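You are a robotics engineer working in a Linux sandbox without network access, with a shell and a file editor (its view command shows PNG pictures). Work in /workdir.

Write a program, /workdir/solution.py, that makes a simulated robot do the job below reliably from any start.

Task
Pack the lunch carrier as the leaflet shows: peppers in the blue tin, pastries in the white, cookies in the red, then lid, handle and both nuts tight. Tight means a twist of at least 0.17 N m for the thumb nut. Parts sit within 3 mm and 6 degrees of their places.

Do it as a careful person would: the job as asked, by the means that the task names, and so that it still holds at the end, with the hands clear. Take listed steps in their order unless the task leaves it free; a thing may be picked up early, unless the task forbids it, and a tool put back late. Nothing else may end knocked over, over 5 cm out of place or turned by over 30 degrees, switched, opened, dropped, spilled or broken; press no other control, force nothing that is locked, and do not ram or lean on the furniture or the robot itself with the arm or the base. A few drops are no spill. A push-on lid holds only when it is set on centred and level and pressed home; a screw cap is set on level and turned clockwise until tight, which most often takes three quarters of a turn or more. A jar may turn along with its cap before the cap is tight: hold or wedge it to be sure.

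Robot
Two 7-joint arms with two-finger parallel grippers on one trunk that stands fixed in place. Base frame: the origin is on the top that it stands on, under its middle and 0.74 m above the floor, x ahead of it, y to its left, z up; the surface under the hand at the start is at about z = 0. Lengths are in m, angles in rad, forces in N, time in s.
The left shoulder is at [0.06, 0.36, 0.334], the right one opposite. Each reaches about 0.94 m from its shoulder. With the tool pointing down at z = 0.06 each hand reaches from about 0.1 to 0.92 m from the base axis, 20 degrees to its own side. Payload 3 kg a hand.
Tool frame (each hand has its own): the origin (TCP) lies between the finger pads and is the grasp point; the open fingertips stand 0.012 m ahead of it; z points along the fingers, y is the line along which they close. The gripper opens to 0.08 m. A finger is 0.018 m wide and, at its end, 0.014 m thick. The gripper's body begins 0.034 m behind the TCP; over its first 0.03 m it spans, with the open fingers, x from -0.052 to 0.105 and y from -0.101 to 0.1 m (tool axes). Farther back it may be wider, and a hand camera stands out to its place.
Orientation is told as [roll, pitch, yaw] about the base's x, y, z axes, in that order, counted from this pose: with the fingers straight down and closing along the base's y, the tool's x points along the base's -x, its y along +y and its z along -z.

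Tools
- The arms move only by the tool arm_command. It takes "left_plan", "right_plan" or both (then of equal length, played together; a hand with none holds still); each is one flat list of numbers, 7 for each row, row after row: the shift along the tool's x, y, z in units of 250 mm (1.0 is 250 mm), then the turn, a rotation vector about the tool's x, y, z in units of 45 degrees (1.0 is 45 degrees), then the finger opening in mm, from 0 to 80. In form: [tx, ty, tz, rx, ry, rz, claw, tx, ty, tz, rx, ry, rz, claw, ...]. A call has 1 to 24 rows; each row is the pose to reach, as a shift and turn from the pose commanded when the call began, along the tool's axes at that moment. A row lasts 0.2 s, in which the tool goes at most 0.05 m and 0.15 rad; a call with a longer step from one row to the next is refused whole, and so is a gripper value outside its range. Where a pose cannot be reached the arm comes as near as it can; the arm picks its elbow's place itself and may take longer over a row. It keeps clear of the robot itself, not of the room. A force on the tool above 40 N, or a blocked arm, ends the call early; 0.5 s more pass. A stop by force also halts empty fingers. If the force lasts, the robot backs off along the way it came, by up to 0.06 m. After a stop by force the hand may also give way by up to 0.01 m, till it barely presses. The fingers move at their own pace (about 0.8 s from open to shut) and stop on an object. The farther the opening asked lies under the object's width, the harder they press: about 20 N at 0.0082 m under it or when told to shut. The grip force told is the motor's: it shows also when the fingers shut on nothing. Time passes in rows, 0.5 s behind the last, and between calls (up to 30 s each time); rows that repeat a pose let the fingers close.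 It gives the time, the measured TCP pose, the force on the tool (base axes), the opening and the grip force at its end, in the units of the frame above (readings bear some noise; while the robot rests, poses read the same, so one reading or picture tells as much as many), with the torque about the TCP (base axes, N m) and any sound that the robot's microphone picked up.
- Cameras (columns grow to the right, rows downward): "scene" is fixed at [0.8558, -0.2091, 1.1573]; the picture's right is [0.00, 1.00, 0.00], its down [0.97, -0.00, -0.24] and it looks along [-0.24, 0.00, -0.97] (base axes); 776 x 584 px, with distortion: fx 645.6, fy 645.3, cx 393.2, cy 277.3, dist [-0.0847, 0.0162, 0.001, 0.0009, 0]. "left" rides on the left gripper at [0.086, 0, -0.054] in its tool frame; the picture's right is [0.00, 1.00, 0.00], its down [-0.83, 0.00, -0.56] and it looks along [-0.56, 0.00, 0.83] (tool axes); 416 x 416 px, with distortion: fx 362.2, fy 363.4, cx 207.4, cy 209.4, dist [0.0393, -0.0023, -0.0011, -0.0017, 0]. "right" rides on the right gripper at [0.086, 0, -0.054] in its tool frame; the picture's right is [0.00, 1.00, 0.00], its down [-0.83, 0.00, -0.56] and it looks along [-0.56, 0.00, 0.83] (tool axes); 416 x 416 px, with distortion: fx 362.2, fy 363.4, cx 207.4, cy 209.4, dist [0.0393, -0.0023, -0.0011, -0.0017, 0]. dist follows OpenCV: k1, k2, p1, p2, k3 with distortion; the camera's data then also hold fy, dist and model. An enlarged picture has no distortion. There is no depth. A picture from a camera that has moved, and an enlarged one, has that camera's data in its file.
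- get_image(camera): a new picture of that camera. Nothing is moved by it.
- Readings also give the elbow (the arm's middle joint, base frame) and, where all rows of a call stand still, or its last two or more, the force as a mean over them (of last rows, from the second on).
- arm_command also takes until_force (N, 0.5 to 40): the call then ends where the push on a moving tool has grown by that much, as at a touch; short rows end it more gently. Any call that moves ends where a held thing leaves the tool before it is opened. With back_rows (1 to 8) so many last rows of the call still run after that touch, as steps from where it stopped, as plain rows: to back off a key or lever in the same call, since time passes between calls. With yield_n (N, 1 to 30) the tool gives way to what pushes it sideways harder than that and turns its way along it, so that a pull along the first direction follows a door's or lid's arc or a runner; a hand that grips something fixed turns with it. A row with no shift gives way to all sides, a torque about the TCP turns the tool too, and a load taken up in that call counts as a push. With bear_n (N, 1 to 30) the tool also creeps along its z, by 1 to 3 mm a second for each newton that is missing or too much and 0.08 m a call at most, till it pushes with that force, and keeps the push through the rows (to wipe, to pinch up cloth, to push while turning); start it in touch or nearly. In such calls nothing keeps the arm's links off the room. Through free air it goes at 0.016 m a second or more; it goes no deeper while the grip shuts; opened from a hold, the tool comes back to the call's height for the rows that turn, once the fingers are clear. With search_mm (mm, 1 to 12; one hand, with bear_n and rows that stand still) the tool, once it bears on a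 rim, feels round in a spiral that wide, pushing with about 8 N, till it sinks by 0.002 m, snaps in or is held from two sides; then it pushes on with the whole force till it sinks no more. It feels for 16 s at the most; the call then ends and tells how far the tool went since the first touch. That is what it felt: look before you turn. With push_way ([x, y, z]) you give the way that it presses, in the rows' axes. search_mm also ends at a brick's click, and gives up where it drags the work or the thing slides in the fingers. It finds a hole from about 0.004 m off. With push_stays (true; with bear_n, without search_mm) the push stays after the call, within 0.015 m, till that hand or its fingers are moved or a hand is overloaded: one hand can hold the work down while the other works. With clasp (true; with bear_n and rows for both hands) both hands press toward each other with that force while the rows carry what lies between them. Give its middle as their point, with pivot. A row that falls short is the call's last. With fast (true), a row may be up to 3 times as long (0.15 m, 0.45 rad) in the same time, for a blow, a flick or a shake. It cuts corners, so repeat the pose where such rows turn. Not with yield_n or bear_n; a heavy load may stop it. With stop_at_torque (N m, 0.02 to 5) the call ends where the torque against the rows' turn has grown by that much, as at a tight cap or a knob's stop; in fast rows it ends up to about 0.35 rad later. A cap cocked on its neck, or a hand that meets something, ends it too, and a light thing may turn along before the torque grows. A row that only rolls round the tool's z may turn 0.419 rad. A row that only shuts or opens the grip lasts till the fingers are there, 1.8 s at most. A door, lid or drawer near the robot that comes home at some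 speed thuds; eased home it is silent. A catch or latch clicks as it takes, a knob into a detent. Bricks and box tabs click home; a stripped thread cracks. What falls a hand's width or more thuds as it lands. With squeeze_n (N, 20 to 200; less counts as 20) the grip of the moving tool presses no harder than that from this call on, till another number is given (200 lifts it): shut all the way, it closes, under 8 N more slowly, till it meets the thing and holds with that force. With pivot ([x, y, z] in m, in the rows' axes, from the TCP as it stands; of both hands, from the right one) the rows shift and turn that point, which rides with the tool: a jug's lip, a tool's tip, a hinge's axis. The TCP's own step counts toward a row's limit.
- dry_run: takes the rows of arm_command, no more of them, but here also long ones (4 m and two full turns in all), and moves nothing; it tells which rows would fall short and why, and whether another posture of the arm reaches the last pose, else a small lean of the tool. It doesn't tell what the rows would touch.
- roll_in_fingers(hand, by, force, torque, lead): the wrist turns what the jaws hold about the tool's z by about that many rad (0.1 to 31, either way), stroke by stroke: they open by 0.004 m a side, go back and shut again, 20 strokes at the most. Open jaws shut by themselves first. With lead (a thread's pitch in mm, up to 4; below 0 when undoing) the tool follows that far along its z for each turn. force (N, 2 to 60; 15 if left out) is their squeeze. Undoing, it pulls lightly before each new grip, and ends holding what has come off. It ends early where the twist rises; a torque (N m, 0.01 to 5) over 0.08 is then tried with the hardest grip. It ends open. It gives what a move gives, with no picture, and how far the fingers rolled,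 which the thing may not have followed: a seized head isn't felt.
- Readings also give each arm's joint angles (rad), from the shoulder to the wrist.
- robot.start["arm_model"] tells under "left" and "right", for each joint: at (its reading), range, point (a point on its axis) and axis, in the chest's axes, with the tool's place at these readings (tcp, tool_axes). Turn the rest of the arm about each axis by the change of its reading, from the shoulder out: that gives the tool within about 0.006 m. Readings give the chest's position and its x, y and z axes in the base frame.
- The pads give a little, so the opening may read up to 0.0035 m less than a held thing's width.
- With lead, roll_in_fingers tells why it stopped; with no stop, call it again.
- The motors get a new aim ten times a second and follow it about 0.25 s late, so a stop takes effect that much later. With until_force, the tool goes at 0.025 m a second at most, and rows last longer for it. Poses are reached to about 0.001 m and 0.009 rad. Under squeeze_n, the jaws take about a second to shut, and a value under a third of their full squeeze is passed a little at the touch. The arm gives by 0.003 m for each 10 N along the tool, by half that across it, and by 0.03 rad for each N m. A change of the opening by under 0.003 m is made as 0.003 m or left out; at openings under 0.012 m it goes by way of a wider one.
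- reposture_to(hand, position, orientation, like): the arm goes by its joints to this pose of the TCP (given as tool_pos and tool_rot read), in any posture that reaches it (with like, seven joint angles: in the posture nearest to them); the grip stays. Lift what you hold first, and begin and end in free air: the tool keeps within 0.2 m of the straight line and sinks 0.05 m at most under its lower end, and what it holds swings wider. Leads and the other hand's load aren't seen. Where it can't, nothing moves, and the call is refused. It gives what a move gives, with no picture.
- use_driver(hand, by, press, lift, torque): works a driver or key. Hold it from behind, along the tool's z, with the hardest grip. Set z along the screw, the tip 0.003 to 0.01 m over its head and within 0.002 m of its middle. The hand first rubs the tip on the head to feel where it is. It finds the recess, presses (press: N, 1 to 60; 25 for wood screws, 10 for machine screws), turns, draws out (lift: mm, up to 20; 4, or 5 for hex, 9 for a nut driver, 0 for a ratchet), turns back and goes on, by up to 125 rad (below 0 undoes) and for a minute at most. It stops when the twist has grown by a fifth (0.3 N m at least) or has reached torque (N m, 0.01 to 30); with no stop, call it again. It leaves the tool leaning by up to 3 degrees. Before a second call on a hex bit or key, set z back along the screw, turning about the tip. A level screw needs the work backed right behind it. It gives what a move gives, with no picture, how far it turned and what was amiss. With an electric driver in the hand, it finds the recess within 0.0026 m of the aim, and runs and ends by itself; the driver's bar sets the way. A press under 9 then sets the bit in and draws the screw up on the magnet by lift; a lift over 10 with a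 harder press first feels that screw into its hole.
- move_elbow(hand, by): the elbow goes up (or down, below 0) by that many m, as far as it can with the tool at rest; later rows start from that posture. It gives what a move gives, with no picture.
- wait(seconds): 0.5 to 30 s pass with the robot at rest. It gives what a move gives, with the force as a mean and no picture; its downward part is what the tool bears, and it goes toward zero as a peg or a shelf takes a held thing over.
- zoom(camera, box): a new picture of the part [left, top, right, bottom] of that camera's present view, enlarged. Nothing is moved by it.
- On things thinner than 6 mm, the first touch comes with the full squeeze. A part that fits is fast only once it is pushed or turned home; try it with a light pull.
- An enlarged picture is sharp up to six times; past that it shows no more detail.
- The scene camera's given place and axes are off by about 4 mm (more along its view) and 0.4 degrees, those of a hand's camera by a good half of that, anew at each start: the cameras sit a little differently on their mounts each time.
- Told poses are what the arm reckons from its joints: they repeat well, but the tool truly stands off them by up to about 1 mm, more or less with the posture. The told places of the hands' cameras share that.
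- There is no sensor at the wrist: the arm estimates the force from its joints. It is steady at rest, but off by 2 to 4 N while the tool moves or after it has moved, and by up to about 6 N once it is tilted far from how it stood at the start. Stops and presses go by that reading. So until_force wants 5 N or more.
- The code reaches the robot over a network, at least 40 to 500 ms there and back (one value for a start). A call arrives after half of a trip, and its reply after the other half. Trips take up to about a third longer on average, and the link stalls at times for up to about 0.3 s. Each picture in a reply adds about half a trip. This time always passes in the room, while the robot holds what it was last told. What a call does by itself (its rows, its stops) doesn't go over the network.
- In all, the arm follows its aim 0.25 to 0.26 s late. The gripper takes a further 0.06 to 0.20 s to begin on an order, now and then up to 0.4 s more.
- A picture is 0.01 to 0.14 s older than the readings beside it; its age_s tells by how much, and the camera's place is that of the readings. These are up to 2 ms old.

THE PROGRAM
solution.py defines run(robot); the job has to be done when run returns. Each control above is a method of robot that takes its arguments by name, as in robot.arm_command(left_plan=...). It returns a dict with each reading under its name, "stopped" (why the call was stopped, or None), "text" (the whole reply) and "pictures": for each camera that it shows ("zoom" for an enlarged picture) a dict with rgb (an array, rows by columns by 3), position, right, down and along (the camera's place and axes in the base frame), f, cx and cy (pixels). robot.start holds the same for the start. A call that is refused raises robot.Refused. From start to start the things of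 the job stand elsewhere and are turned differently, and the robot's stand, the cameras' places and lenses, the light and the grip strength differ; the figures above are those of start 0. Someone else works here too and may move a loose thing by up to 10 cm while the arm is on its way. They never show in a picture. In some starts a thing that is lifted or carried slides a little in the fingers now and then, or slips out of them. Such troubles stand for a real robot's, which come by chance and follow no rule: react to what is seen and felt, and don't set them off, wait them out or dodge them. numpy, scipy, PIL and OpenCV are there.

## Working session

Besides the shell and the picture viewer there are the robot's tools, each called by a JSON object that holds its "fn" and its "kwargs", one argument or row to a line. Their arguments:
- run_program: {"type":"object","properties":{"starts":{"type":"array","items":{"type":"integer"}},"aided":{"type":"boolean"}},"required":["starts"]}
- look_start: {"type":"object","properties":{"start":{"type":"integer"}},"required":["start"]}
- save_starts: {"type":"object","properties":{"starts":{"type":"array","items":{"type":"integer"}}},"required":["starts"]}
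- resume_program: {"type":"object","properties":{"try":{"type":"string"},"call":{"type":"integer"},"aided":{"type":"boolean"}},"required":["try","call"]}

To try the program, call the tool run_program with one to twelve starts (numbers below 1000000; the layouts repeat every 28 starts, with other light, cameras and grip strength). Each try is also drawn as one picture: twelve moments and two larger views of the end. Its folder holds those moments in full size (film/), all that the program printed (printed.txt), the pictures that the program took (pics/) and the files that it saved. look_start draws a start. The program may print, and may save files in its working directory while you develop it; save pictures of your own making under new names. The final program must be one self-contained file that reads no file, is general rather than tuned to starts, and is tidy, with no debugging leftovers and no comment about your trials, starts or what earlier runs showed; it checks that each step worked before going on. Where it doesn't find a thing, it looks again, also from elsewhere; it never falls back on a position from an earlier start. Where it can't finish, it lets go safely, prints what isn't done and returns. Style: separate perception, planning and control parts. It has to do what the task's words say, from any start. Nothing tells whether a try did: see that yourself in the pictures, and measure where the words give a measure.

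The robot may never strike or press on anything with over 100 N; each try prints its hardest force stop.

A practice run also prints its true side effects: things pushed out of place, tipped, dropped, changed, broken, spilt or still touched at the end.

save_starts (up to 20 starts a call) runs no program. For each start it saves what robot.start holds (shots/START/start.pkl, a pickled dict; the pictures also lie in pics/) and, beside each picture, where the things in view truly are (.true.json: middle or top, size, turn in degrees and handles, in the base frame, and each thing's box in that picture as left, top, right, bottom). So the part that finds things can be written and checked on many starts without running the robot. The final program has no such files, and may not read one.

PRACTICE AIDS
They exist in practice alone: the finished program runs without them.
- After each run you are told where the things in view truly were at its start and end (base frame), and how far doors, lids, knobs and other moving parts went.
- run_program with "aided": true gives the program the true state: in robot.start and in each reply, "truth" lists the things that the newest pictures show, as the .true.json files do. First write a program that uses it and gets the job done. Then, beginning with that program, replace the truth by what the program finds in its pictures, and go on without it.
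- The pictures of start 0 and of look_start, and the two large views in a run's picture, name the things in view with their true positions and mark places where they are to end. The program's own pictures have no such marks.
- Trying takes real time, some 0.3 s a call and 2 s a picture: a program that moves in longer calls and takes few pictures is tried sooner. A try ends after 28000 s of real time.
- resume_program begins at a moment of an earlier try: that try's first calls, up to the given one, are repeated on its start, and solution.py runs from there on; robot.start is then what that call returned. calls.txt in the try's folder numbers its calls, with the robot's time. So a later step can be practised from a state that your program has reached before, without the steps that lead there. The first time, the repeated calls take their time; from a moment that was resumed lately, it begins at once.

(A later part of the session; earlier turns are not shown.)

```bash
cd /workdir; python3 dev/food.py '03[45]_' | cut -c1-220; cat src/b_fit.py
```

```text
034_start57 cookie l rise 13 own in 1.4 tan 0.1 | true in 2.4 tan 0.2 | slip 1.2
034_start58 pepper l rise 7 own in 0.1 tan -2.7 | true in -0.4 tan -3.2 | slip 2.5
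034_start61 pepper l rise 1 own in 2.1 tan 0.6 | true in 1.6 tan 1.0 | slip 0.8
034_start65 pepper l rise 4 own in -1.0 tan 1.7 | true in -0.4 tan 1.4 | slip 2.6
034_start65 pepper l rise 9 own in 1.5 tan 1.1 | true in 0.3 tan 0.7 | slip 3.8
034_start65 pepper l rise 12 own in -1.6 tan -0.9 | true in -1.1 tan -0.7 | slip 2.5
034_start66 pepper l rise 0 own in 2.2 tan 0.4 | true in 2.4 tan 0.1 | slip 1.0
034_start67 pepper l rise 3 own in -1.8 tan -1.3 | true in -0.4 tan -1.2 | slip 1.6
035_start69 pepper l rise 1 own in -1.7 tan 0.7 | true in -1.0 tan 0.1 | slip 1.4
035_start73 pepper l rise 11 own in -1.8 tan 0.3 | true in -2.6 tan 0.2 | slip 2.3
035_start78 pepper l rise 16 own in 2.9 tan 1.1 | true in 3.5 tan 0.5 | slip 3.0
035_start85 pepper r rise 9 own in -2.2 tan 0.3 | true in -1.9 tan 0.3 | slip 3.7
035_start86 pepper l rise 14 own in 0.2 tan -1.8 | true in -0.8 tan -0.8 | slip 2.8
035_start93 pepper l rise 2 own in 0.8 tan 1.9 | true in 0.3 tan 1.3 | slip 1.2
035_start93 pepper l rise 13 own in -2.0 tan 0.2 | true in -1.1 tan -0.1 | slip 2.2
pepper 95 own mean [-0.07  0.08] sd [1.01 0.77] true mean [-0.32  0.06] sd [0.96 0.75] own-true sd [0.6  0.49] rise pct [ 1.  6. 12. 13. 16.]
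pastry 46 own mean [0.22 0.08] sd [0.42 0.6 ] true mean [-0.27  0.1 ] sd [0.59 0.63] own-true sd [0.6  0.59] rise pct [ 7.  8.  9. 11. 28.]
cookie 87 own mean [ 0.51 -0.05] sd [0.63 0.46] true mean [ 0.58 -0.03] sd [0.74 0.62] own-true sd [0.39 0.5 ] rise pct [ 6. 11. 13. 14. 18.]
# ======================================================================================================
# Perception: pictures, and the fitting of known shapes to their edges
# ======================================================================================================

class View:
    """One picture with its camera. `blinds` are placed solids that may hide what is looked for."""

    def __init__(self, picture, mount=None, blinds=()):
        self.rgb = np.asarray(picture['rgb'])
        axes = np.c_[picture['right'], picture['down'], picture['along']]
        self.told = Pose(picture['position'], Rotation.from_matrix(axes).as_matrix())
        self.mount = mount or Pose()
        self.focal = np.array([picture['f'], picture.get('fy', picture['f'])], float)
        self.middle = np.array([picture['cx'], picture['cy']], float)
        self.lens = np.array(picture.get('dist', np.zeros(5)), float)
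        self.size = np.array(self.rgb.shape[1::-1])
        self.blinds = list(blinds)
        self.slip = np.zeros(3)
        red, green, blue = cv2.split(cv2.GaussianBlur(self.rgb.astype(np.float32), (0, 0), 0.8))
        self.tones = cv2.merge([(red + green + blue) / 3, 1.6 * (red - green), 1.6 * ((red + green) / 2 - blue)])

    @property
    def camera(self):
        return (self.told @ self.mount).shifted(self.slip)

    def project(self, points):
        local = self.camera.inverse()(np.atleast_2d(points))
        x, y = np.clip(local[:, :2] / np.maximum(local[:, 2:], 1e-3), -2, 2).T
        k1, k2, p1, p2, _ = self.lens
        r2 = x * x + y * y
        grow = 1 + k1 * r2 + k2 * r2 * r2
        bent = np.c_[x * grow + 2 * p1 * x * y + p2 * (r2 + 2 * x * x),
                     y * grow + p1 * (r2 + 2 * y * y) + 2 * p2 * x * y]
        return bent * self.focal + self.middle

    def rays(self, pixels):
        matrix = np.array([[self.focal[0], 0, self.middle[0]], [0, self.focal[1], self.middle[1]], [0, 0, 1]])
        flat = cv2.undistortPoints(np.array(pixels, float).reshape(-1, 1, 2), matrix, self.lens)[:, 0]
        return unit(np.c_[flat, np.ones(len(flat))] @ self.camera.R.T)

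    def on_plane(self, pixels, z):
        rays, eye = self.rays(pixels), self.camera.p
        return eye + rays * (z - eye[2]) / np.minimum(rays[:, 2:], -1e-3)

    def scale(self, point):
        """Pixels per metre at a point."""
        return self.focal[0] / max((point - self.camera.p) @ self.camera.R[:, 2], 0.02)

    @cached_property
    def free_area(self):
        """A mask of the picture without its border and its blinds."""
        mask = np.pad(np.ones(self.size[::-1] - 6, np.uint8), 3)
        for solid, pose, _ in self.blinds:
            if self.camera.inverse()(pose(solid.points))[:, 2].min() > 0.01:
                hull = cv2.convexHull(self.project(pose(solid.points)).astype(np.int32))
                cv2.fillConvexPoly(mask, hull, 0)
        return cv2.erode(mask, np.ones((9, 9)))

    def inside(self, pixels, border=3):
        return ((pixels > border) & (pixels < self.size - 1 - border)).all(1)

    def sees(self, points, blinds=()):
        """Which points lie in the picture and are not hidden."""
        points = np.atleast_2d(points)
        return self.inside(self.project(points)) & unhidden(points, self.camera.p, [*self.blinds, *blinds])


def unhidden(points, eye, blinds):
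    seen = np.ones(len(points), bool)
    for solid, pose, margin in blinds:
        back = pose.inverse()
        seen &= ~solid.hides(back(points), back(eye), margin)
    return seen


def sample(image, pixels):
    pixels = np.asarray(pixels, np.float32)
    return cv2.remap(image, pixels[..., 0], pixels[..., 1], cv2.INTER_LINEAR, borderMode=cv2.BORDER_REPLICATE)


def blinds_of(bodies, margin=0.7 * MM):
    return [(solid, body.pose, margin) for body in bodies for solid in body.shape.solids]


def outline(view, points):
    """Evenly spaced points on the outline of a convex piece, with the outline's direction."""
    pixels = view.project(points)
    order = cv2.convexHull(pixels.astype(np.float32), returnPoints=False)[:, 0]
    order = np.append(order, order[0])
    run = np.r_[0, np.cumsum(np.linalg.norm(np.diff(pixels[order], axis=0), axis=1))]
    count = int(np.clip(run[-1] / 4, 12, 110))
    stations = (np.arange(count) + 0.5) * run[-1] / count
    leg = np.clip(np.searchsorted(run, stations) - 1, 0, len(order) - 2)
    share = ((stations - run[leg]) / np.maximum(run[leg + 1] - run[leg], 1e-9))[:, None]
    start, end = points[order[leg]], points[order[leg + 1]]
    return start + share * (end - start), unit(end - start)


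def contours(view, body, blinds=(), whole=False):
    """The visible contour points of a body and their normals in the picture; with `whole`, all that face the camera."""
    solids = body.shape.solids
    curves = [outline(view, body.pose(solid.points)) for solid in solids if solid.drawn]
    curves += [(body.pose(points), tangents @ body.pose.R.T) for points, tangents in body.shape.edges]
    points, tangents = (np.vstack(part) for part in zip(*curves))
    lifted, own = points + unit(view.camera.p - points) * 2.5 * MM, blinds_of([body], -0.35 * MM)
    seen = unhidden(lifted, view.camera.p, own) if whole else view.sees(lifted, [*own, *blinds])
    points, tangents = points[seen], tangents[seen]
    run = unit(view.project(points + tangents * 1e-4) - view.project(points))
    return points, np.c_[run[:, 1], -run[:, 0]]


def edge_peaks(view, pixels, normals, reach):
    """Along each normal, the offsets and strengths (0 to 1) of the clearest edges within reach."""
    step = max(1.0, reach / 16)
    offsets = np.arange(-reach - 2 * step, reach + 2.01 * step, step)
    along = np.c_[-normals[:, 1], normals[:, 0]][:, None]
    spots = pixels[:, None] + offsets[None, :, None] * normals[:, None]
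    profile = sum(sample(view.tones, spots + side * 1.5 * along) for side in (-1, 0, 1)) / 3
    slope = np.linalg.norm(profile[:, 2:] - profile[:, :-2], axis=2) / (profile[:, 1:-1, 0] + 50)
    before, here, after = slope[:, :-2], slope[:, 1:-1], slope[:, 2:]
    strength = np.where((here >= before) & (here > after), here ** 2 / (here ** 2 + 0.11 ** 2), 0)
    fine = 0.5 * (before - after) / np.minimum(before - 2 * here + after, -1e-9)
    best = np.argsort(-strength * np.exp(-0.5 * (offsets[2:-2] / reach) ** 2), axis=1)[:, :4]
    rows = np.arange(len(pixels))[:, None]
    return offsets[2:-2][best] + step * np.clip(fine[rows, best], -1, 1), strength[rows, best]


def belief(shifts, turns, axes=np.eye(3)):
    """How firmly a pose is known, from its spreads in millimetres and degrees along and about some axes."""
    spreads = np.broadcast_to(shifts, 3) * MM, np.broadcast_to(turns, 3) * DEG
    return block_diag(*(axes @ np.diag(spread ** -2.0) @ axes.T for spread in spreads))


LOOSE = belief(5, 10)
RESTING = belief((20, 20, 0.02), (0.01, 0.01, 20))  # flat on its support, anywhere
STANDING = belief((2.5, 2.5, 0.02), (0.01, 0.01, 1.5))  # flat on its support, about where it was last seen
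LYING = belief((5, 5, 0.3), (0.01, 0.01, 1))  # flat on the floor of a tin
MOUNTED, FIXED = belief(2, 0.3), belief(1e-4, 1e-5)
PRESENT, CERTAIN = 0.38, 0.5  # the least quality of a fit that counts: for an expected pose, and for any pose
EDGE_NOISE = 2.0  # pixels; neighbouring samples share their errors, so this is set high


def fit(bodies, views, beliefs, reach=4 * MM, scenery=(), calibrate=False, nudge=()):
    """Move the bodies until their contours lie on the pictures' edges. Returns the merit of the outcome.

    `beliefs` tells for each body how firmly its present pose is known. Each view may slip off its told place a little;
    with `calibrate`, the mount of the camera that took them is fitted too. `nudge` offsets the start of the search.
    Each body's quality is set to the share of its contour that found an edge.
    """
    starts = [Pose(body.centre, body.pose.R) for body in bodies]
    first_view, first_mount = 6 * len(bodies), 6 * len(bodies) + 3 * len(views)
    slip = (0.4 if calibrate else 1.2) * MM
    prior = block_diag(*beliefs, np.eye(3 * len(views)) / slip ** 2, MOUNTED if calibrate else FIXED)

    def offsets():
        moves = [np.r_[body.centre - start.p, turn_vector(body.pose.R @ start.R.T)] for body, start in zip(bodies, starts)]
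        mount = np.r_[views[0].mount.p, turn_vector(views[0].mount.R)] * calibrate
        return np.concatenate(moves + [view.slip for view in views] + [mount])

    def move(change):
        for b, body in enumerate(bodies):
            rotation = turn(change[6 * b + 3:6 * b + 6]) @ body.pose.R
            body.pose = Pose(body.centre + change[6 * b:6 * b + 3] - rotation @ body.shape.centre, rotation)
        for v, view in enumerate(views):
            view.slip = view.slip + change[first_view + 3 * v:first_view + 3 * v + 3]
            if calibrate:
                view.mount = view.mount @ Pose(change[first_mount:first_mount + 3], turn(change[first_mount + 3:]))

    move(np.r_[nudge, np.zeros(len(prior) - len(nudge))] - offsets() * (np.arange(len(prior)) >= first_view))
    for narrowing in (1.0, 0.5, 0.25, 0.1):
        marks = []
        for (b, body), (v, view) in itertools.product(enumerate(bodies), enumerate(views)):
            others = blinds_of([other for other in (*bodies, *scenery) if other is not body])
            points, normals = contours(view, body, others)
            if len(points) > 5:
                span = max(3.0, reach * narrowing * view.scale(body.centre))
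                pixels = view.project(points)
                peaks, strengths = edge_peaks(view, pixels, normals, span)
                targets = (pixels * normals).sum(1)[:, None] + peaks
                marks.append((b, v, body.pose.inverse()(points), normals, targets, strengths, span))
        for tightening in (0.6, 0.45, 0.33):
            normal_matrix, pull, support = prior.copy(), -prior @ offsets(), np.zeros((len(bodies), 2))
            for b, v, local, normals, targets, strengths, span in marks:
                body, view = bodies[b], views[v]
                points, camera = body.pose(local), view.camera
                misses = targets - (view.project(points) * normals).sum(1)[:, None]
                likely = strengths * np.exp(-0.5 * (misses / (span * tightening)) ** 2)
                miss = (likely * misses).sum(1) / (likely.sum(1) + 1e-9)
                weight = likely.sum(1) / (likely.sum(1) + 0.25) / max(EDGE_NOISE, span * tightening) ** 2
                seen = camera.inverse()(points)
                slope = np.c_[normals, -(normals * seen[:, :2]).sum(1) / seen[:, 2]] * view.focal[0] / seen[:, 2:]
                world = slope @ camera.R.T
                jacobian = np.c_[world, np.cross(points - body.centre, world), -world, -slope, -np.cross(seen, slope)]
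                if body.shape.round:
                    jacobian[:, 3:6] -= np.outer(jacobian[:, 3:6] @ body.pose.R[:, 2], body.pose.R[:, 2])
                slots = np.r_[6 * b + np.arange(6), first_view + 3 * v + np.arange(3), first_mount + np.arange(6)]
                normal_matrix[np.ix_(slots, slots)] += jacobian.T @ (jacobian * weight[:, None])
                pull[slots] += jacobian.T @ (weight * miss)
                tolerance = max(1.2, 0.4 * MM * view.scale(body.centre))
                support[b] += (strengths * np.exp(-0.5 * (misses / tolerance) ** 2)).max(1).sum(), len(points)
            move(np.linalg.solve(normal_matrix, pull))
    for body, (found, sought) in zip(bodies, support):
        body.quality = found / max(sought, 25)
    return sum(body.quality for body in bodies) - 0.003 * offsets() @ prior @ offsets()


def fit_well(bodies, views, beliefs, reach=4 * MM, scenery=(), calibrate=False):
    """Fit from several starts and keep the best outcome, since a contour may lock on to a neighbouring edge."""
    poses, nudges = [body.pose for body in bodies], [()]
    for b, (body, firmness) in enumerate(zip(bodies, beliefs)):
        for block, step in ((np.s_[:3], 4 * MM), (np.s_[3:], 5 * DEG))[:1 if body.shape.round else 2]:
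            values, axes = np.linalg.eigh(firmness[block, block])
            nudges += [np.r_[np.zeros(6 * b + (block.start or 0)), side * step * axis]
                       for value, axis in zip(values, axes.T) if value ** -0.5 > 0.39 * step for side in SIDES]

    def merit(nudge):
        for body, pose in zip(bodies, poses):
            body.pose = pose
        return fit(bodies, views, beliefs, reach, scenery, calibrate, nudge)

    merit(max(nudges, key=merit))
```

```bash
cd /workdir; for d in runs/035_start*; do echo $d $(grep -o 'twist -> [-0-9.]*' $d/log.txt | cut -c10- | tr '\n' ' ') '|' $(grep "squeeze_n': 22" $d/log.txt | grep -o 'w[0-9.]*/[0-9.]*' | cut -d/ -f2 | sort -n | awk '{a[NR]=$1} END {print a[1], a[int(NR/2)], a[NR]}') '| max' $(grep "squeeze_n': 200" $d/log.txt | grep -o 'w[0-9.]*/[0-9.]*' | cut -d/ -f2 | sort -n | awk '{a[NR]=$1} END {print a[1], a[int(NR/2)], a[NR]}'); done; grep -n "squeeze_n': 22" runs/035_start85/log.txt | grep -o 'w[0-9.]*/[0-9.]*' | tr '\n' ' '
```

```text
runs/035_start69 0.33 0.29 | 23.3 24.0 24.7 | max 23.4 23.8 24.3
runs/035_start70 0.25 0.22 0.34 | 17.1 19.0 20.1 | max 32.5 33.1 33.6
runs/035_start71 0.24 0.32 | 19.2 21.5 22.5 | max 44.4 44.9 45.5
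runs/035_start73 0.27 0.30 | 18.3 19.0 23.1 | max 38.6 38.7 39.2
runs/035_start76 0.27 0.29 | 23.1 24.0 24.4 | max 23.6 24.3 24.5
runs/035_start78 | | max 37.0 37.0
runs/035_start81 0.21 0.25 | 19.1 20.0 22.6 | max 24.6 25.0 25.4
runs/035_start82 0.05 0.25 0.25 | 18.9 21.4 22.3 | max 36.7 36.9 37.7
runs/035_start83 0.21 0.21 | 18.7 20.2 21.2 | max 34.7 34.9 35.7
runs/035_start85 0.15 0.11 0.11 0.16 0.13 0.15 0.04 0.25 0.18 | 17.1 18.1 20.1 | max 29.5 29.7 30.3
runs/035_start86 0.20 0.23 | 18.8 20.9 22.1 | max 43.4 43.9 44.5
runs/035_start93 0.24 0.26 | 18.6 19.6 20.5 | max 40.4 40.7 41.4
w22.8/17.9 w24.4/19.6 w22.8/18.2 w24.4/19.9 w22.8/18.2 w24.4/19.6 w22.8/18.0 w24.4/19.9 w22.8/18.0 w24.4/18.1 w22.8/18.0 w24.4/19.9 w22.8/17.9 w24.4/17.4 w22.8/17.6 w24.4/19.3 w22.8/18.1 w22.8/17.4 w24.4/19.8 w22.8/17.8 w24.4/18.3 w22.8/18.1 w24.4/20.0 w22.8/18.4 w24.4/20.0 w22.8/17.2 w24.4/20.1 w22.8/17.6 w24.4/18.0 w22.8/17.5 w24.4/19.9 w22.8/18.4 w24.4/19.3 w22.8/17.6 w24.4/19.9 w22.8/17.9 w24.4/17.1 w23.0/18.4 w23.6/19.0 w23.2/19.4 w23.2/17.7 w23.0/17.5 w23.0/17.7 w22.8/17.4 w22.8/17.4 w22.8/17.9 w22.8/17.9 w22.8/17.5 w22.8/17.9 w22.8/18.9 w23.0/17.7 w23.0/18.8 w23.2/18.9 w23.0/17.6 w24.4/19.6 w24.4/18.3 
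```

```bash
cd /workdir; cat /tmp/gf.py; cat /tmp/st.py; grep -n "centre_on" runs/035_start70/log.txt | cut -c1-200 | head -40
```

```text
import re,glob,collections
R=collections.defaultdict(list)
for d in sorted(glob.glob('runs/03[2-5]_*')):
    L=open(d+'/log.txt').read().splitlines(); kind=None
    for i,l in enumerate(L):
        m=re.search(r'\] pick (\w+)',l)
        if m and '->' not in l: kind=m[1]
        if "'squeeze_n': 20}" in l and "'squeeze_n': 20}" not in L[i+1]:
            n=1+("'squeeze_n': 20}" in L[i-1])+("'squeeze_n': 20}" in L[i-2])
            w,f=map(float,re.search(r' w([\d.]+)/([\d.]+)',l).groups())
            seq=[]; bad=''
            for x in L[i+1:i+16]:
                if 'MISHAP' in x: bad='LOST' if 'not in the fingers' in x or 'not held' in x else 'other'; break
                if '] confirm' in x or 'set_down' in x: break
                g=re.search(r' w([\d.]+)/([\d.]+)',x)
                if g: seq.append(float(g[2]))
            R[kind].append((f,w,n,bad,max(seq[:4]+[0]),d[5:]))
for k,v in R.items():
    v.sort(); print(k,len(v)); print(' '.join(f"{f}{'*'*(n-1)}{'!' if bad=='LOST' else ''}" for f,w,n,bad,mx,d in v)); print('  max later', sorted(x[4] for x in v)[-8:], 'low', [(x[1],x[0],x[5]) for x in v[:6]])
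import sys,re,numpy as np
for s in sys.argv[1:]:
    rows=[]
    for l in open(f'runs/{s}/log.txt'):
        if '=====' in l and rows:
            print(s,len(rows)); 
            for k in range(0,len(rows),12): print('   ',' '.join(rows[k:k+12]))
            rows=[]
        m=re.search(r"'squeeze_n': 22\} (.) \[(.*?)\] h(\S+) F\[(.*?)\] Tz(\S+) w(\S+)/",l)
        if m:
            p=np.array(m[2].split(),float); F=np.array(m[4].split(),float); h=np.radians(float(m[3]))
            if not rows: p0=p
            ex=np.array([np.cos(h),np.sin(h),0]); ey=np.array([-np.sin(h),np.cos(h),0])
            rows.append('(%.1f,%.1f|%.0f,%.0f)'%((p-p0)@ex,(p-p0)@ey,F@ex,F@ey))
725:[ 479  898.1]  fit114 centre_on | nut p=[ 518.09 -119.68  158.51] yaw=0.0 tilt=0.0 q=0.77 d=[0.19 0.02 0.04] r=[ 0. -0.  0.] slips [[-0.0, -0.0, -0.7]] paint 1.00 cpu 0.2
728:[ 482  901.6]  fit115 centre_on | nut p=[ 520.1  -119.25  158.53] yaw=-0.0 tilt=0.0 q=0.83 d=[2.2  0.05 0.06] r=[-0. -0. -0.] slips [[-0.5, -0.0, -1.0]] paint 1.00 cpu 0.2
739:[ 493  923.4]  fit116 centre_on | nut p=[ 518.98 -119.08  157.3 ] yaw=0.0 tilt=0.0 q=0.77 d=[-0.42 -1.08  0.06] r=[ 0. -0.  0.] slips [[0.1, 0.2, -0.9]] paint 1.00 cpu 0.2
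742:[ 496  926.9]  fit117 centre_on | nut p=[ 521.   -118.97  157.3 ] yaw=0.0 tilt=0.0 q=0.85 d=[1.2  0.63 0.05] r=[ 0. -0.  0.] slips [[-0.3, -0.1, -0.8]] paint 1.00 cpu 0.2
753:[ 507  949.0]  fit118 centre_on | nut p=[ 520.77 -118.67  156.06] yaw=-0.0 tilt=0.0 q=0.77 d=[-0.73 -0.27  0.04] r=[ 0. -0. -0.] slips [[0.2, 0.1, -0.6]] paint 1.00 cpu 0.1
756:[ 510  952.4]  fit119 centre_on | nut p=[ 523.05 -118.04  156.07] yaw=-0.0 tilt=0.0 q=0.84 d=[2.45 0.06 0.05] r=[-0.  0. -0.] slips [[-0.6, -0.0, -0.7]] paint 1.00 cpu 0.2
767:[ 521  974.6]  fit120 centre_on | nut p=[ 521.9  -118.07  154.85] yaw=0.0 tilt=0.0 q=0.74 d=[-0.8  -1.27  0.04] r=[ 0. -0.  0.] slips [[0.2, 0.3, -0.7]] paint 1.00 cpu 0.2
770:[ 524  978.0]  fit121 centre_on | nut p=[ 524.13 -117.44  154.86] yaw=-0.0 tilt=0.0 q=0.83 d=[ 0.73 -0.94  0.06] r=[ 0.  0. -0.] slips [[-0.2, 0.2, -0.9]] paint 1.00 cpu 0.2
781:[ 535 1001.5]  fit122 centre_on | nut p=[ 522.43 -117.95  153.63] yaw=0.0 tilt=0.0 q=0.74 d=[-0.37 -0.25  0.05] r=[-0. -0.  0.] slips [[0.1, 0.1, -0.8]] paint 1.00 cpu 0.2
784:[ 538 1005.0]  fit123 centre_on | nut p=[ 524.63 -117.56  153.64] yaw=-0.0 tilt=0.0 q=0.80 d=[ 1.33 -0.76  0.06] r=[ 0.  0. -0.] slips [[-0.3, 0.2, -0.9]] paint 1.00 cpu 0.2
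811:[ 564 1052.3]  fit126 centre_on | nut p=[ 487.6  -254.53  158.67] yaw=0.0 tilt=0.0 q=0.80 d=[-0.1  -0.53  0.04] r=[ 0. -0.  0.] slips [[0.0, 0.1, -0.6]] paint 1.00 cpu 0.1
814:[ 567 1055.8]  fit127 centre_on | nut p=[ 489.85 -254.5   158.65] yaw=-0.0 tilt=0.0 q=0.84 d=[2.55 0.6  0.02] r=[-0.  0. -0.] slips [[-0.6, -0.1, -0.2]] paint 1.00 cpu 0.1
825:[ 578 1079.5]  fit128 centre_on | nut p=[ 488.15 -254.52  157.44] yaw=0.0 tilt=0.0 q=0.80 d=[-1.25 -2.32  0.04] r=[ 0. -0.  0.] slips [[0.3, 0.5, -0.6]] paint 1.00 cpu 0.2
828:[ 581 1082.9]  fit129 centre_on | nut p=[ 490.74 -254.53  157.44] yaw=-0.0 tilt=0.0 q=0.86 d=[-0.46 -0.03  0.03] r=[-0.  0. -0.] slips [[0.1, 0.0, -0.6]] paint 1.00 cpu 0.2
839:[ 592 1105.2]  fit130 centre_on | nut p=[ 489.35 -255.73  156.21] yaw=0.0 tilt=0.0 q=0.79 d=[-0.55 -1.33  0.02] r=[ 0. -0.  0.] slips [[0.1, 0.3, -0.4]] paint 1.00 cpu 0.1
842:[ 595 1108.6]  fit131 centre_on | nut p=[ 491.73 -255.84  156.23] yaw=0.0 tilt=0.0 q=0.83 d=[1.33 0.06 0.04] r=[ 0. -0.  0.] slips [[-0.3, -0.0, -0.7]] paint 1.00 cpu 0.2
853:[ 606 1130.9]  fit132 centre_on | nut p=[ 491.14 -256.79  155.  ] yaw=0.0 tilt=0.0 q=0.78 d=[-0.76 -1.09  0.03] r=[ 0. -0.  0.] slips [[0.2, 0.3, -0.5]] paint 1.00 cpu 0.1
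856:[ 609 1134.4]  fit133 centre_on | nut p=[ 493.22 -256.51  155.  ] yaw=0.0 tilt=0.0 q=0.82 d=[ 1.32 -0.31  0.04] r=[ 0. -0.  0.] slips [[-0.3, 0.1, -0.6]] paint 1.00 cpu 0.1
867:[ 620 1156.9]  fit134 centre_on | nut p=[ 492.11 -256.95  153.78] yaw=0.0 tilt=0.0 q=0.76 d=[-1.19 -1.55  0.03] r=[ 0. -0.  0.] slips [[0.3, 0.4, -0.6]] paint 1.00 cpu 0.2
870:[ 623 1160.3]  fit135 centre_on | nut p=[ 494.14 -256.74  153.77] yaw=0.0 tilt=0.0 q=0.79 d=[1.44 0.36 0.03] r=[ 0. -0.  0.] slips [[-0.3, -0.1, -0.5]] paint 1.00 cpu 0.2
882:[ 634 1184.2]  fit136 centre_on | nut p=[ 492.65 -257.42  152.59] yaw=-0.0 tilt=0.0 q=0.78 d=[-1.95 -1.62  0.07] r=[ 0. -0. -0.] slips [[0.4, 0.4, -1.2]] paint 1.00 cpu 0.1
885:[ 637 1187.6]  fit137 centre_on | nut p=[ 494.96 -257.46  152.58] yaw=0.0 tilt=0.0 q=0.82 d=[-0.34 -0.96  0.06] r=[-0. -0.  0.] slips [[0.1, 0.2, -1.0]] paint 1.00 cpu 0.1
942:[ 674 1245.9]  fit140 centre_on | nut p=[ 493.72 -259.58  152.72] yaw=0.0 tilt=0.0 q=0.79 d=[-0.68 -0.28  0.07] r=[-0. -0.  0.] slips [[0.2, 0.1, -1.2]] paint 1.00 cpu 0.1
945:[ 677 1249.3]  fit141 centre_on | nut p=[ 496.19 -258.9   152.72] yaw=-0.0 tilt=0.0 q=0.78 d=[1.79 0.2  0.07] r=[-0.  0. -0.] slips [[-0.4, -0.0, -1.2]] paint 1.00 cpu 0.1
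951:[ 682 1256.0]  fit142 centre_on | nut p=[ 494.38 -259.43  152.42] yaw=0.0 tilt=0.0 q=0.80 d=[-1.32 -1.53  0.08] r=[-0. -0.  0.] slips [[0.3, 0.4, -1.3]] paint 1.00 cpu 0.2
954:[ 685 1259.4]  fit143 centre_on | nut p=[ 496.65 -259.2   152.43] yaw=-0.0 tilt=0.0 q=0.80 d=[ 1.05 -0.3   0.08] r=[-0. -0. -0.] slips [[-0.2, 0.1, -1.3]] paint 1.00 cpu 0.2
985:[ 711 1296.6]  fit146 centre_on | nut p=[ 517.76 -121.88  151.92] yaw=0.0 tilt=0.0 q=0.76 d=[-2.04 -0.78  0.07] r=[-0. -0.  0.] slips [[0.5, 0.2, -1.2]] paint 1.00 cpu 0.2
988:[ 714 1300.0]  fit147 centre_on | nut p=[ 520.19 -121.26  151.93] yaw=-0.0 tilt=0.0 q=0.80 d=[-0.01 -0.66  0.09] r=[-0.  0. -0.] slips [[0.0, 0.2, -1.4]] paint 1.00 cpu 0.2
```

```bash
cd /workdir; python3 /tmp/gf.py | cut -c1-1500; grep -n -B14 -A3 "MISHAP.*pastry" runs/035_start76/log.txt | cut -c1-210 | head -70
```

```text
cookie 102
1.7 4.5 5.2 5.4! 5.5 5.5 5.6 5.6 5.6 5.7 5.9 5.9! 6.0 6.1 6.1 6.2 6.2 6.3 6.3 6.4 6.4 6.6 6.6 6.8! 6.9 6.9 6.9 7.0 7.1 7.3 7.5 7.7 7.8 7.8 7.9 7.9 8.1 8.2 8.3 8.3 8.3 8.4 8.4 8.4 8.5 8.7 8.7 8.8 8.9 9.0 9.1 9.1 9.3 9.3 9.4 9.6 9.7 9.8! 9.9 10.3 10.3 10.4 10.5 10.6 10.6 10.7 10.7 10.8 10.8 10.8 10.9 10.9 11.1 11.1 11.2 11.4 11.5 11.8 11.9 12.1 12.1 12.2 12.3 12.3 12.4 12.6 12.7 12.8 12.9 13.1 13.1 13.1 13.8 14.8 15.1 15.7 15.8 16.0 16.3 16.4 16.9 17.1
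  max later [14.9, 15.5, 16.2, 16.5, 16.5, 16.7, 16.9, 17.1] low [(36.1, 1.7, '035_start70'), (38.4, 4.5, '035_start76'), (38.4, 5.2, '034_start58'), (38.0, 5.4, '034_start64'), (37.8, 5.5, '034_start64'), (38.6, 5.5, '034_start58')]
pepper 132
5.7 6.4 6.5 6.5 6.6 6.7 6.8 6.9 7.1 7.1 7.1 7.2 7.3 7.3 7.3 7.4 7.5 7.6 7.6 7.6 7.7 7.7 7.9 8.0 8.0 8.0 8.1 8.1 8.2 8.2 8.3 8.4 8.4 8.4 8.4 8.4 8.5 8.6 8.6 8.6 8.6 8.6 8.7 8.7 8.7 8.8 8.8 8.8 8.8 8.9 8.9 9.0 9.0 9.1 9.1 9.2 9.3 9.3 9.4 9.4 9.4 9.4 9.4 9.5 9.5 9.6 9.6 9.6 9.6 9.6 9.7 9.7 9.8 9.9 9.9 10.1 10.1 10.2 10.2 10.3 10.3 10.3 10.3 10.4 10.4 10.5 10.7 10.7 10.8 10.9 11.0 11.1 11.1 11.2 11.2 11.3 11.3 11.3 11.4 11.5 11.6 11.7 11.7 11.7 11.7 11.7 11.8! 11.9 12.0 12.0 12.0! 12.1 12.1 12.1 12.1 12.1 12.1 12.3 12.3 12.4 12.4 12.6 12.6 12.6 12.7 12.7 12.7 12.8 12.9 13.1 13.2 14.4
  max later [12.8, 12.8, 12.9, 12.9, 13.2, 13.2, 13.5, 14.5] low [(37.5, 5.7, '034_start58'), (37.6, 6.4, '034_start59'), (37.2, 6.5, '035_start76'), (37.4, 6.5, '034_start59'), (37.6, 6.6, '034_start67'), (37.4, 6.7, '034_start59')]
pastry 62
0.0! 0.3* 0.7* 0.8 0.8 0.8 0.9 0.9 1.0 1.0 1.0 1.0** 1.0 1.0** 1.1 1.1! 1.2 1.2 1.2 1.2 1.2 1.3 1.3 1.3 1.3 1.3 1.3 1.4 1.4 1.4 1.4 1.4 1.4 1.4 1.4! 1.5 1.5 1.5 1.6 1.6 1.6 1.7 1.7 1.7 1.7 1.8 1.8 1.8 1.9 1.9 1.9 1.9 1.9 1.9 2.0 2.0* 2.1 2.1 2.2! 2.3 2.6 4.9!
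  max later [1.9, 2.0, 2.1, 2.1, 2.1, 2.2, 8.9, 10.4] low [(46.7, 0.0, '034_start57'), (47.2, 0.3, '034_start59'), (47.4, 0.7, '034_start58'), (47.1, 0.8, '035_start71'), (47.1, 0.8, '035_start86'), (47.4, 0.8, '035_start86')]
205-[ 138  271.8] ===== 7 packing a pastry
206-[ 138  271.8] fill pastry
207-[ 138  271.8] fetch pastry
208-[ 138  271.8] choose pastry  
209-[ 139  278.1]     arm {'right_plan': 8} r [ 417.3 -455.1  363.4] h79.8 F[-1.1 -0.3  1.2] Tz-0.13 w20.9/0.0  
210-[ 140  279.3]     elbow right [-0.29 -0.52 -0.15  2.51  0.38  1.27 -1.95]  
211-[ 142  279.3] choose -> left pick [552.22 -28.68  29.  ] h-105 lean 6 release [ 464.81 -175.96   81.2 ] h-92 lean 6 gripcost 0 cpu 1.0
212-[ 142  279.3] pick pastry 
213-[ 143  282.0]     arm {'left_plan': 7} l [551.7 -29.   73.1] h-105.3 F[-1.5  0.2 -0.8] Tz-0.11 w63.3/0.0  
214-[ 144  282.0]  fit033 pick | pastry p=[553.79 -21.07   8.  ] yaw=-105.0 tilt=0.0 q=0.90 d=[-0.23  0.85  0.  ] r=[ 0. -0. -0.] slips [[0.0, -0.0, -0.2]] 
215-[ 145  284.9]     arm {'left_plan': 3, 'until_force': 6.0} l [551.5 -28.5  28.6] h-105.3 F[-0.1 -0.8  0.7] Tz-0.06 w63.3/0.0  
216-[ 146  286.0]     arm {'left_plan': 1, 'squeeze_n': 20} l [551.6 -28.4  28.7] h-105.0 F[ 0.3 -0.4  0.2] Tz-0.03 w47.1/4.9  
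217-[ 147  287.6]     arm {'left_plan': 2} l [551.2 -28.3  53.4] h-105.2 F[-0.4  0.4  0.1] Tz-0.24 w48.3/0.0  
218-[ 148  287.6]  fit034 holds | pastry p=[554.55 -16.89  31.42] yaw=-105.2 tilt=0.4 q=0.21 d=[ 1.38  4.09 -1.27] r=[-0.16  0.48 -0.04] slips [[-1.3, -0.7, 0.3]] paint 0.80 cpu 0.1
219:[ 148  287.6] MISHAP in pick the pastry is not in the fingers
220-[ 148  287.6] take_stock
221-[ 149  289.5]     arm {'left_plan': 4} l [550.9 -27.1 200.6] h-105.2 F[-0.2  0.  -0.2] Tz-0.12 w48.3/0.0  
222-[ 150  289.5]  fit035 holds | pastry p=[552.78 -21.71 179.77] yaw=-105.2 tilt=0.8 q=0.18 d=[-0.2  -2.11 -0.13] r=[ 0.87 -0.11 -0.01] slips [[-1.2, 0.8, 0.0]] paint 0.10 cpu 0.1
--
245-frame p=[ 462.51 -197.85   -0.  ] yaw=87.5 tilt=0.0 q=0.64
246-blue tin p=[ 462.51 -197.85    4.3 ] yaw=87.5 tilt=0.0 q=0.78
247-pepper p=[ 441.63 -174.47   10.3 ] yaw=-47.6 tilt=0.0 q=0.77
248-pepper p=[ 483.56 -221.37   10.3 ] yaw=132.8 tilt=0.0 q=0.74
249-pepper p=[ 439.47 -220.87   10.3 ] yaw=42.2 tilt=0.0 q=0.74
250-pepper p=[ 485.51 -176.59   10.3 ] yaw=-137.9 tilt=0.0 q=0.73
251-white tin p=[ 462.51 -197.85   54.2 ] yaw=87.5 tilt=0.0 q=0.77 cpu 17.4
252-[ 162  303.5] seek 
253-[ 163  324.6]     arm {'left_plan': 12} l [331.3  29.7 364. ] h-59.8 F[-0.9  1.   0.7] Tz-0.04 w52.2/0.1  
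254-[ 164  327.7]     arm {'right_plan': 12} r [ 449.  -253.6  272.7] h79.8 F[-0.2  0.1 -0.1] Tz0.03 w20.9/0.0  
255-[ 166  331.9]     arm {'right_plan': 12} r [ 543.7 -199.8  272.6] h159.9 F[ 1.1  0.8 -0.7] Tz-0.04 w20.9/0.1  
256-[ 167  331.9] confirm pastry 
257-[ 167  331.9]  fit036 fit_placed | pastry p=[ 469.41 -173.21   55.48] yaw=-92.4 tilt=10.5 q=0.19 d=[ 6.   -1.13 -4.9 ] r=[-10.32   1.69   0.09] | white tin p=[ 463.37 -198.23   54.2 ] yaw=87.6 tilt=0.0 q=0.
258-[ 167  331.9]  fit037 fit_placed | pastry p=[ 471.28 -172.     60.19] yaw=-92.5 tilt=0.0 q=0.13 d=[ 7.57 -1.83 -0.01] r=[ 0. -0.  0.] | white tin p=[ 463.33 -198.21   54.2 ] yaw=87.6 tilt=0.0 q=0.77 d=[ 0.8
259:[ 167  331.9] MISHAP in confirm the pastry does not sit in its place
260-[ 167  331.9] confirm pastry 
261-[ 167  331.9]  fit038 fit_placed | pastry p=[ 459.04 -227.45   59.17] yaw=87.6 tilt=3.2 q=0.20 d=[-2.6  -1.76 -1.04] r=[1.14 3.01 0.  ] | white tin p=[ 463.69 -198.26   54.2 ] yaw=87.6 tilt=0.0 q=0.77 d=[ 0
262-[ 167  331.9]  fit039 fit_placed | pastry p=[ 459.66 -227.91   60.18] yaw=87.6 tilt=0.0 q=0.20 d=[-2.53 -2.01 -0.02] r=[-0.  0.  0.] | white tin p=[ 463.68 -198.25   54.2 ] yaw=87.6 tilt=0.0 q=0.77 d=[ 0.31
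263:[ 167  331.9] MISHAP in confirm the pastry does not sit in its place
264-[ 167  331.9] seek -> False cpu 4.7
265-[ 167  331.9] fill pastry
266-[ 167  331.9] fetch pastry
267-[ 167  331.9] choose pastry  
268-[ 168  339.0]     arm {'right_plan': 6} r [ 664.4 -367.7  363.9] h140.0 F[ 1.   0.2 -0.1] Tz-0.06 w20.9/0.1  
269-[ 170  339.0] choose -> left pick [556.25 -29.18  29.  ] h-75 lean 6 release [ 464.56 -177.57   81.2 ] h-92 lean 6 gripcost 0 cpu 0.8
270-[ 170  339.0] pick pastry 
271-[ 171  342.1]     arm {'left_plan': 10} l [556.2 -28.7  72.9] h-75.1 F[-0.9 -0.1  2.1] Tz-0.09 w63.3/0.1  
272-[ 172  342.1]  fit040 pick | pastry p=[554.2  -21.36   8.  ] yaw=-75.0 tilt=0.0 q=0.88 d=[-0.23  1.06  0.  ] r=[ 0.  0. -0.] slips [[0.0, -0.0, -0.1]] 
273-[ 173  345.0]     arm {'left_plan': 3, 'until_force': 6.0} l [555.6 -27.8  29.5] h-75.0 F[-0.3  0.   1. ] Tz0.06 w63.3/0.0  
274-[ 174  346.5]     arm {'left_plan': 1, 'squeeze_n': 20} l [555.6 -27.8  29.6] h-75.0 F[-0.2 -0.1  0.8] Tz0.05 w47.7/1.4  
275-[ 175  347.3]     arm {'left_plan': 2} l [555.1 -28.7  40.4] h-75.0 F[0.6 0.1 0.3] Tz-0.22 w41.4/10.4 stopped in row 1 (left hand): the held thing left the tool; the commanded pose is now the measured one 
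276-[ 176  348.2]     arm {'left_plan': 1} l [555.7 -27.5  54.2] h-75.0 F[0.4 0.1 0.5] Tz-0.31 w47.1/0.0  
277-[ 177  348.2]  fit041 holds | pastry p=[553.1  -17.54  30.57] yaw=-75.0 tilt=0.3 q=0.21 d=[-0.91  3.67 -2.02] r=[-0.17 -0.01 -0.  ] slips [[-0.0, -0.9, 0.5]] paint 0.82 cpu 0.1
278:[ 177  348.2] MISHAP in pick the pastry is not in the fingers
279-[ 177  348.2] take_stock
280-[ 178  350.2]     arm {'left_plan': 4} l [555.6 -27.7 201.2] h-75.0 F[-1.2 -1.4  0.7] Tz-0.26 w47.1/0.0  
281-[ 179  350.2]  fit042 holds | pastry p=[554.   -21.65 179.88] yaw=-75.0 tilt=0.6 q=0.15 d=[ 0.18 -0.34  0.3 ] r=[ 0.65  0.54 -0.02] slips [[-0.3, -0.0, -0.1]] paint 0.00 cpu 0.1
--
305-blue tin p=[ 462.23 -197.95    4.3 ] yaw=87.6 tilt=0.0 q=0.78
306-pepper p=[ 441.3  -174.63   10.3 ] yaw=-47.4 tilt=0.0 q=0.77
307-pepper p=[ 483.34 -221.42   10.3 ] yaw=132.9 tilt=0.0 q=0.74
308-pepper p=[ 439.24 -221.02   10.3 ] yaw=42.3 tilt=0.0 q=0.74
309-pepper p=[ 485.18 -176.65   10.3 ] yaw=-137.7 tilt=0.0 q=0.73
310-white tin p=[ 462.23 -197.96   54.2 ] yaw=87.6 tilt=0.0 q=0.77 cpu 18.7
311-[ 191  364.0] seek 
312-[ 192  386.3]     arm {'left_plan': 12} l [330.2  29.9 363.3] h-60.1 F[-0.6  1.1  0.6] Tz-0.17 w51.1/0.1  
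313-[ 193  389.4]     arm {'right_plan': 12} r [ 448.1 -254.2  273.8] h80.3 F[1.  0.1 0.6] Tz-0.09 w20.9/0.0  
314-[ 194  390.7]     elbow right [-0.06 -0.38  0.32  2.62  0.17  0.89 -1.26]  
315-[ 196  394.1]     arm {'right_plan': 12} r [ 544.3 -199.8  272.2] h160.0 F[0.1 0.3 0.3] Tz-0.19 w20.9/0.0  
316-[ 197  394.1] confirm pastry 
317-[ 197  394.1]  fit043 fit_placed | pastry p=[ 465.32 -168.37   55.11] yaw=-92.3 tilt=6.2 q=0.14 d=[ 3.06  2.19 -5.15] r=[-1.53  6.    0.03] | white tin p=[ 463.43 -198.26   54.2 ] yaw=87.6 tilt=0.0 q=0.76 d
```

```bash
cd /workdir; grep -n -A9 "\] pick pastry" runs/035_start76/log.txt | grep -v "^--" | grep -E "squeeze_n|plan': [12]\}|holds|MISHAP" | cut -c1-200 | tail -22; grep -h -i -E "side eff|spoil|dent|drop" runs/035_start76/*.txt | head -5; ls runs/035_start76 | grep -v -E "^fit|state"
```

```text
216-[ 146  286.0]     arm {'left_plan': 1, 'squeeze_n': 20} l [551.6 -28.4  28.7] h-105.0 F[ 0.3 -0.4  0.2] Tz-0.03 w47.1/4.9  
217-[ 147  287.6]     arm {'left_plan': 2} l [551.2 -28.3  53.4] h-105.2 F[-0.4  0.4  0.1] Tz-0.24 w48.3/0.0  
218-[ 148  287.6]  fit034 holds | pastry p=[554.55 -16.89  31.42] yaw=-105.2 tilt=0.4 q=0.21 d=[ 1.38  4.09 -1.27] r=[-0.16  0.48 -0.04] slips [[-1.3, -0.7, 0.3]] paint 0.80 cpu 0.1
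219-[ 148  287.6] MISHAP in pick the pastry is not in the fingers
274-[ 174  346.5]     arm {'left_plan': 1, 'squeeze_n': 20} l [555.6 -27.8  29.6] h-75.0 F[-0.2 -0.1  0.8] Tz0.05 w47.7/1.4  
275-[ 175  347.3]     arm {'left_plan': 2} l [555.1 -28.7  40.4] h-75.0 F[0.6 0.1 0.3] Tz-0.22 w41.4/10.4 stopped in row 1 (left hand): the held thing left the tool; the commanded pose is now the meas
276-[ 176  348.2]     arm {'left_plan': 1} l [555.7 -27.5  54.2] h-75.0 F[0.4 0.1 0.5] Tz-0.31 w47.1/0.0  
277-[ 177  348.2]  fit041 holds | pastry p=[553.1  -17.54  30.57] yaw=-75.0 tilt=0.3 q=0.21 d=[-0.91  3.67 -2.02] r=[-0.17 -0.01 -0.  ] slips [[-0.0, -0.9, 0.5]] paint 0.82 cpu 0.1
278-[ 177  348.2] MISHAP in pick the pastry is not in the fingers
334-[ 204  408.8]     arm {'left_plan': 1, 'squeeze_n': 20} l [559.3 -27.1  29.2] h-45.0 F[ 0.3 -0.4  0.6] Tz-0.02 w47.7/1.1  
335-[ 205  409.6]     arm {'left_plan': 2} l [559.  -27.2  47.2] h-45.0 F[ 0.3 -1.1  0.3] Tz-0.15 w46.5/0.1 stopped in row 2 (left hand): the held thing left the tool; the commanded pose is now the me
336-[ 206  410.5]     arm {'left_plan': 1} l [558.7 -27.   54.2] h-45.0 F[-0.4 -0.1  0.8] Tz-0.16 w46.5/0.1  
337-[ 207  410.5]  fit048 holds | pastry p=[550.4  -18.63  31.8 ] yaw=-45.0 tilt=0.6 q=0.16 d=[-3.11  3.2  -1.2 ] r=[-0.45 -0.32 -0.01] slips [[0.5, -0.9, 0.3]] paint 0.86 cpu 0.1
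338-[ 207  410.5] MISHAP in pick the pastry is not in the fingers
395-[ 235  473.0]     arm {'left_plan': 1, 'squeeze_n': 20} l [549.9 -26.6  28.8] h-135.0 F[0.2 0.8 1.9] Tz0.04 w46.5/1.0 stopped in row 1 (left hand): the held thing left the tool; the commanded pose
396-[ 236  474.1]     arm {'left_plan': 2} l [549.4 -26.2  53.6] h-135.0 F[0.3 1.4 0.8] Tz-0.27 w46.4/1.8  
397-[ 237  474.1]  fit055 holds | pastry p=[552.56 -22.92  30.44] yaw=-135.1 tilt=2.3 q=0.70 d=[-1.27 -1.45 -2.37] r=[-0.61  2.23 -0.12] slips [[-0.0, 0.7, 0.5]] paint 1.00 cpu 0.1
424-[ 255  509.6]     arm {'right_plan': 1, 'squeeze_n': 20} r [630.3 144.3  27.9] h164.7 F[-0.8 -0.8  0.7] Tz-0.04 w47.1/1.4  
425-[ 256  510.4]     arm {'right_plan': 2} r [630.7 143.5  37.8] h164.7 F[ 0.6 -0.4 -0.5] Tz-0.09 w47.1/0.8 stopped in row 1 (right hand): the held thing left the tool; the commanded pose is now the 
426-[ 257  511.3]     arm {'right_plan': 1} r [630.4 144.3  52.6] h164.7 F[-1.4 -0.3 -0.9] Tz0.04 w47.1/1.0  
427-[ 258  511.3]  fit060 holds | pastry p=[635.88 142.79  32.3 ] yaw=164.9 tilt=2.0 q=0.75 d=[-1.94  0.37 -0.41] r=[ 1.1   1.68 -0.07] slips [[0.6, 0.5, 0.1]] paint 1.00 cpu 0.1
calls.txt
film
film.png
joints.txt
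log.txt
pics
printed.txt
solution.py
truth.txt
```

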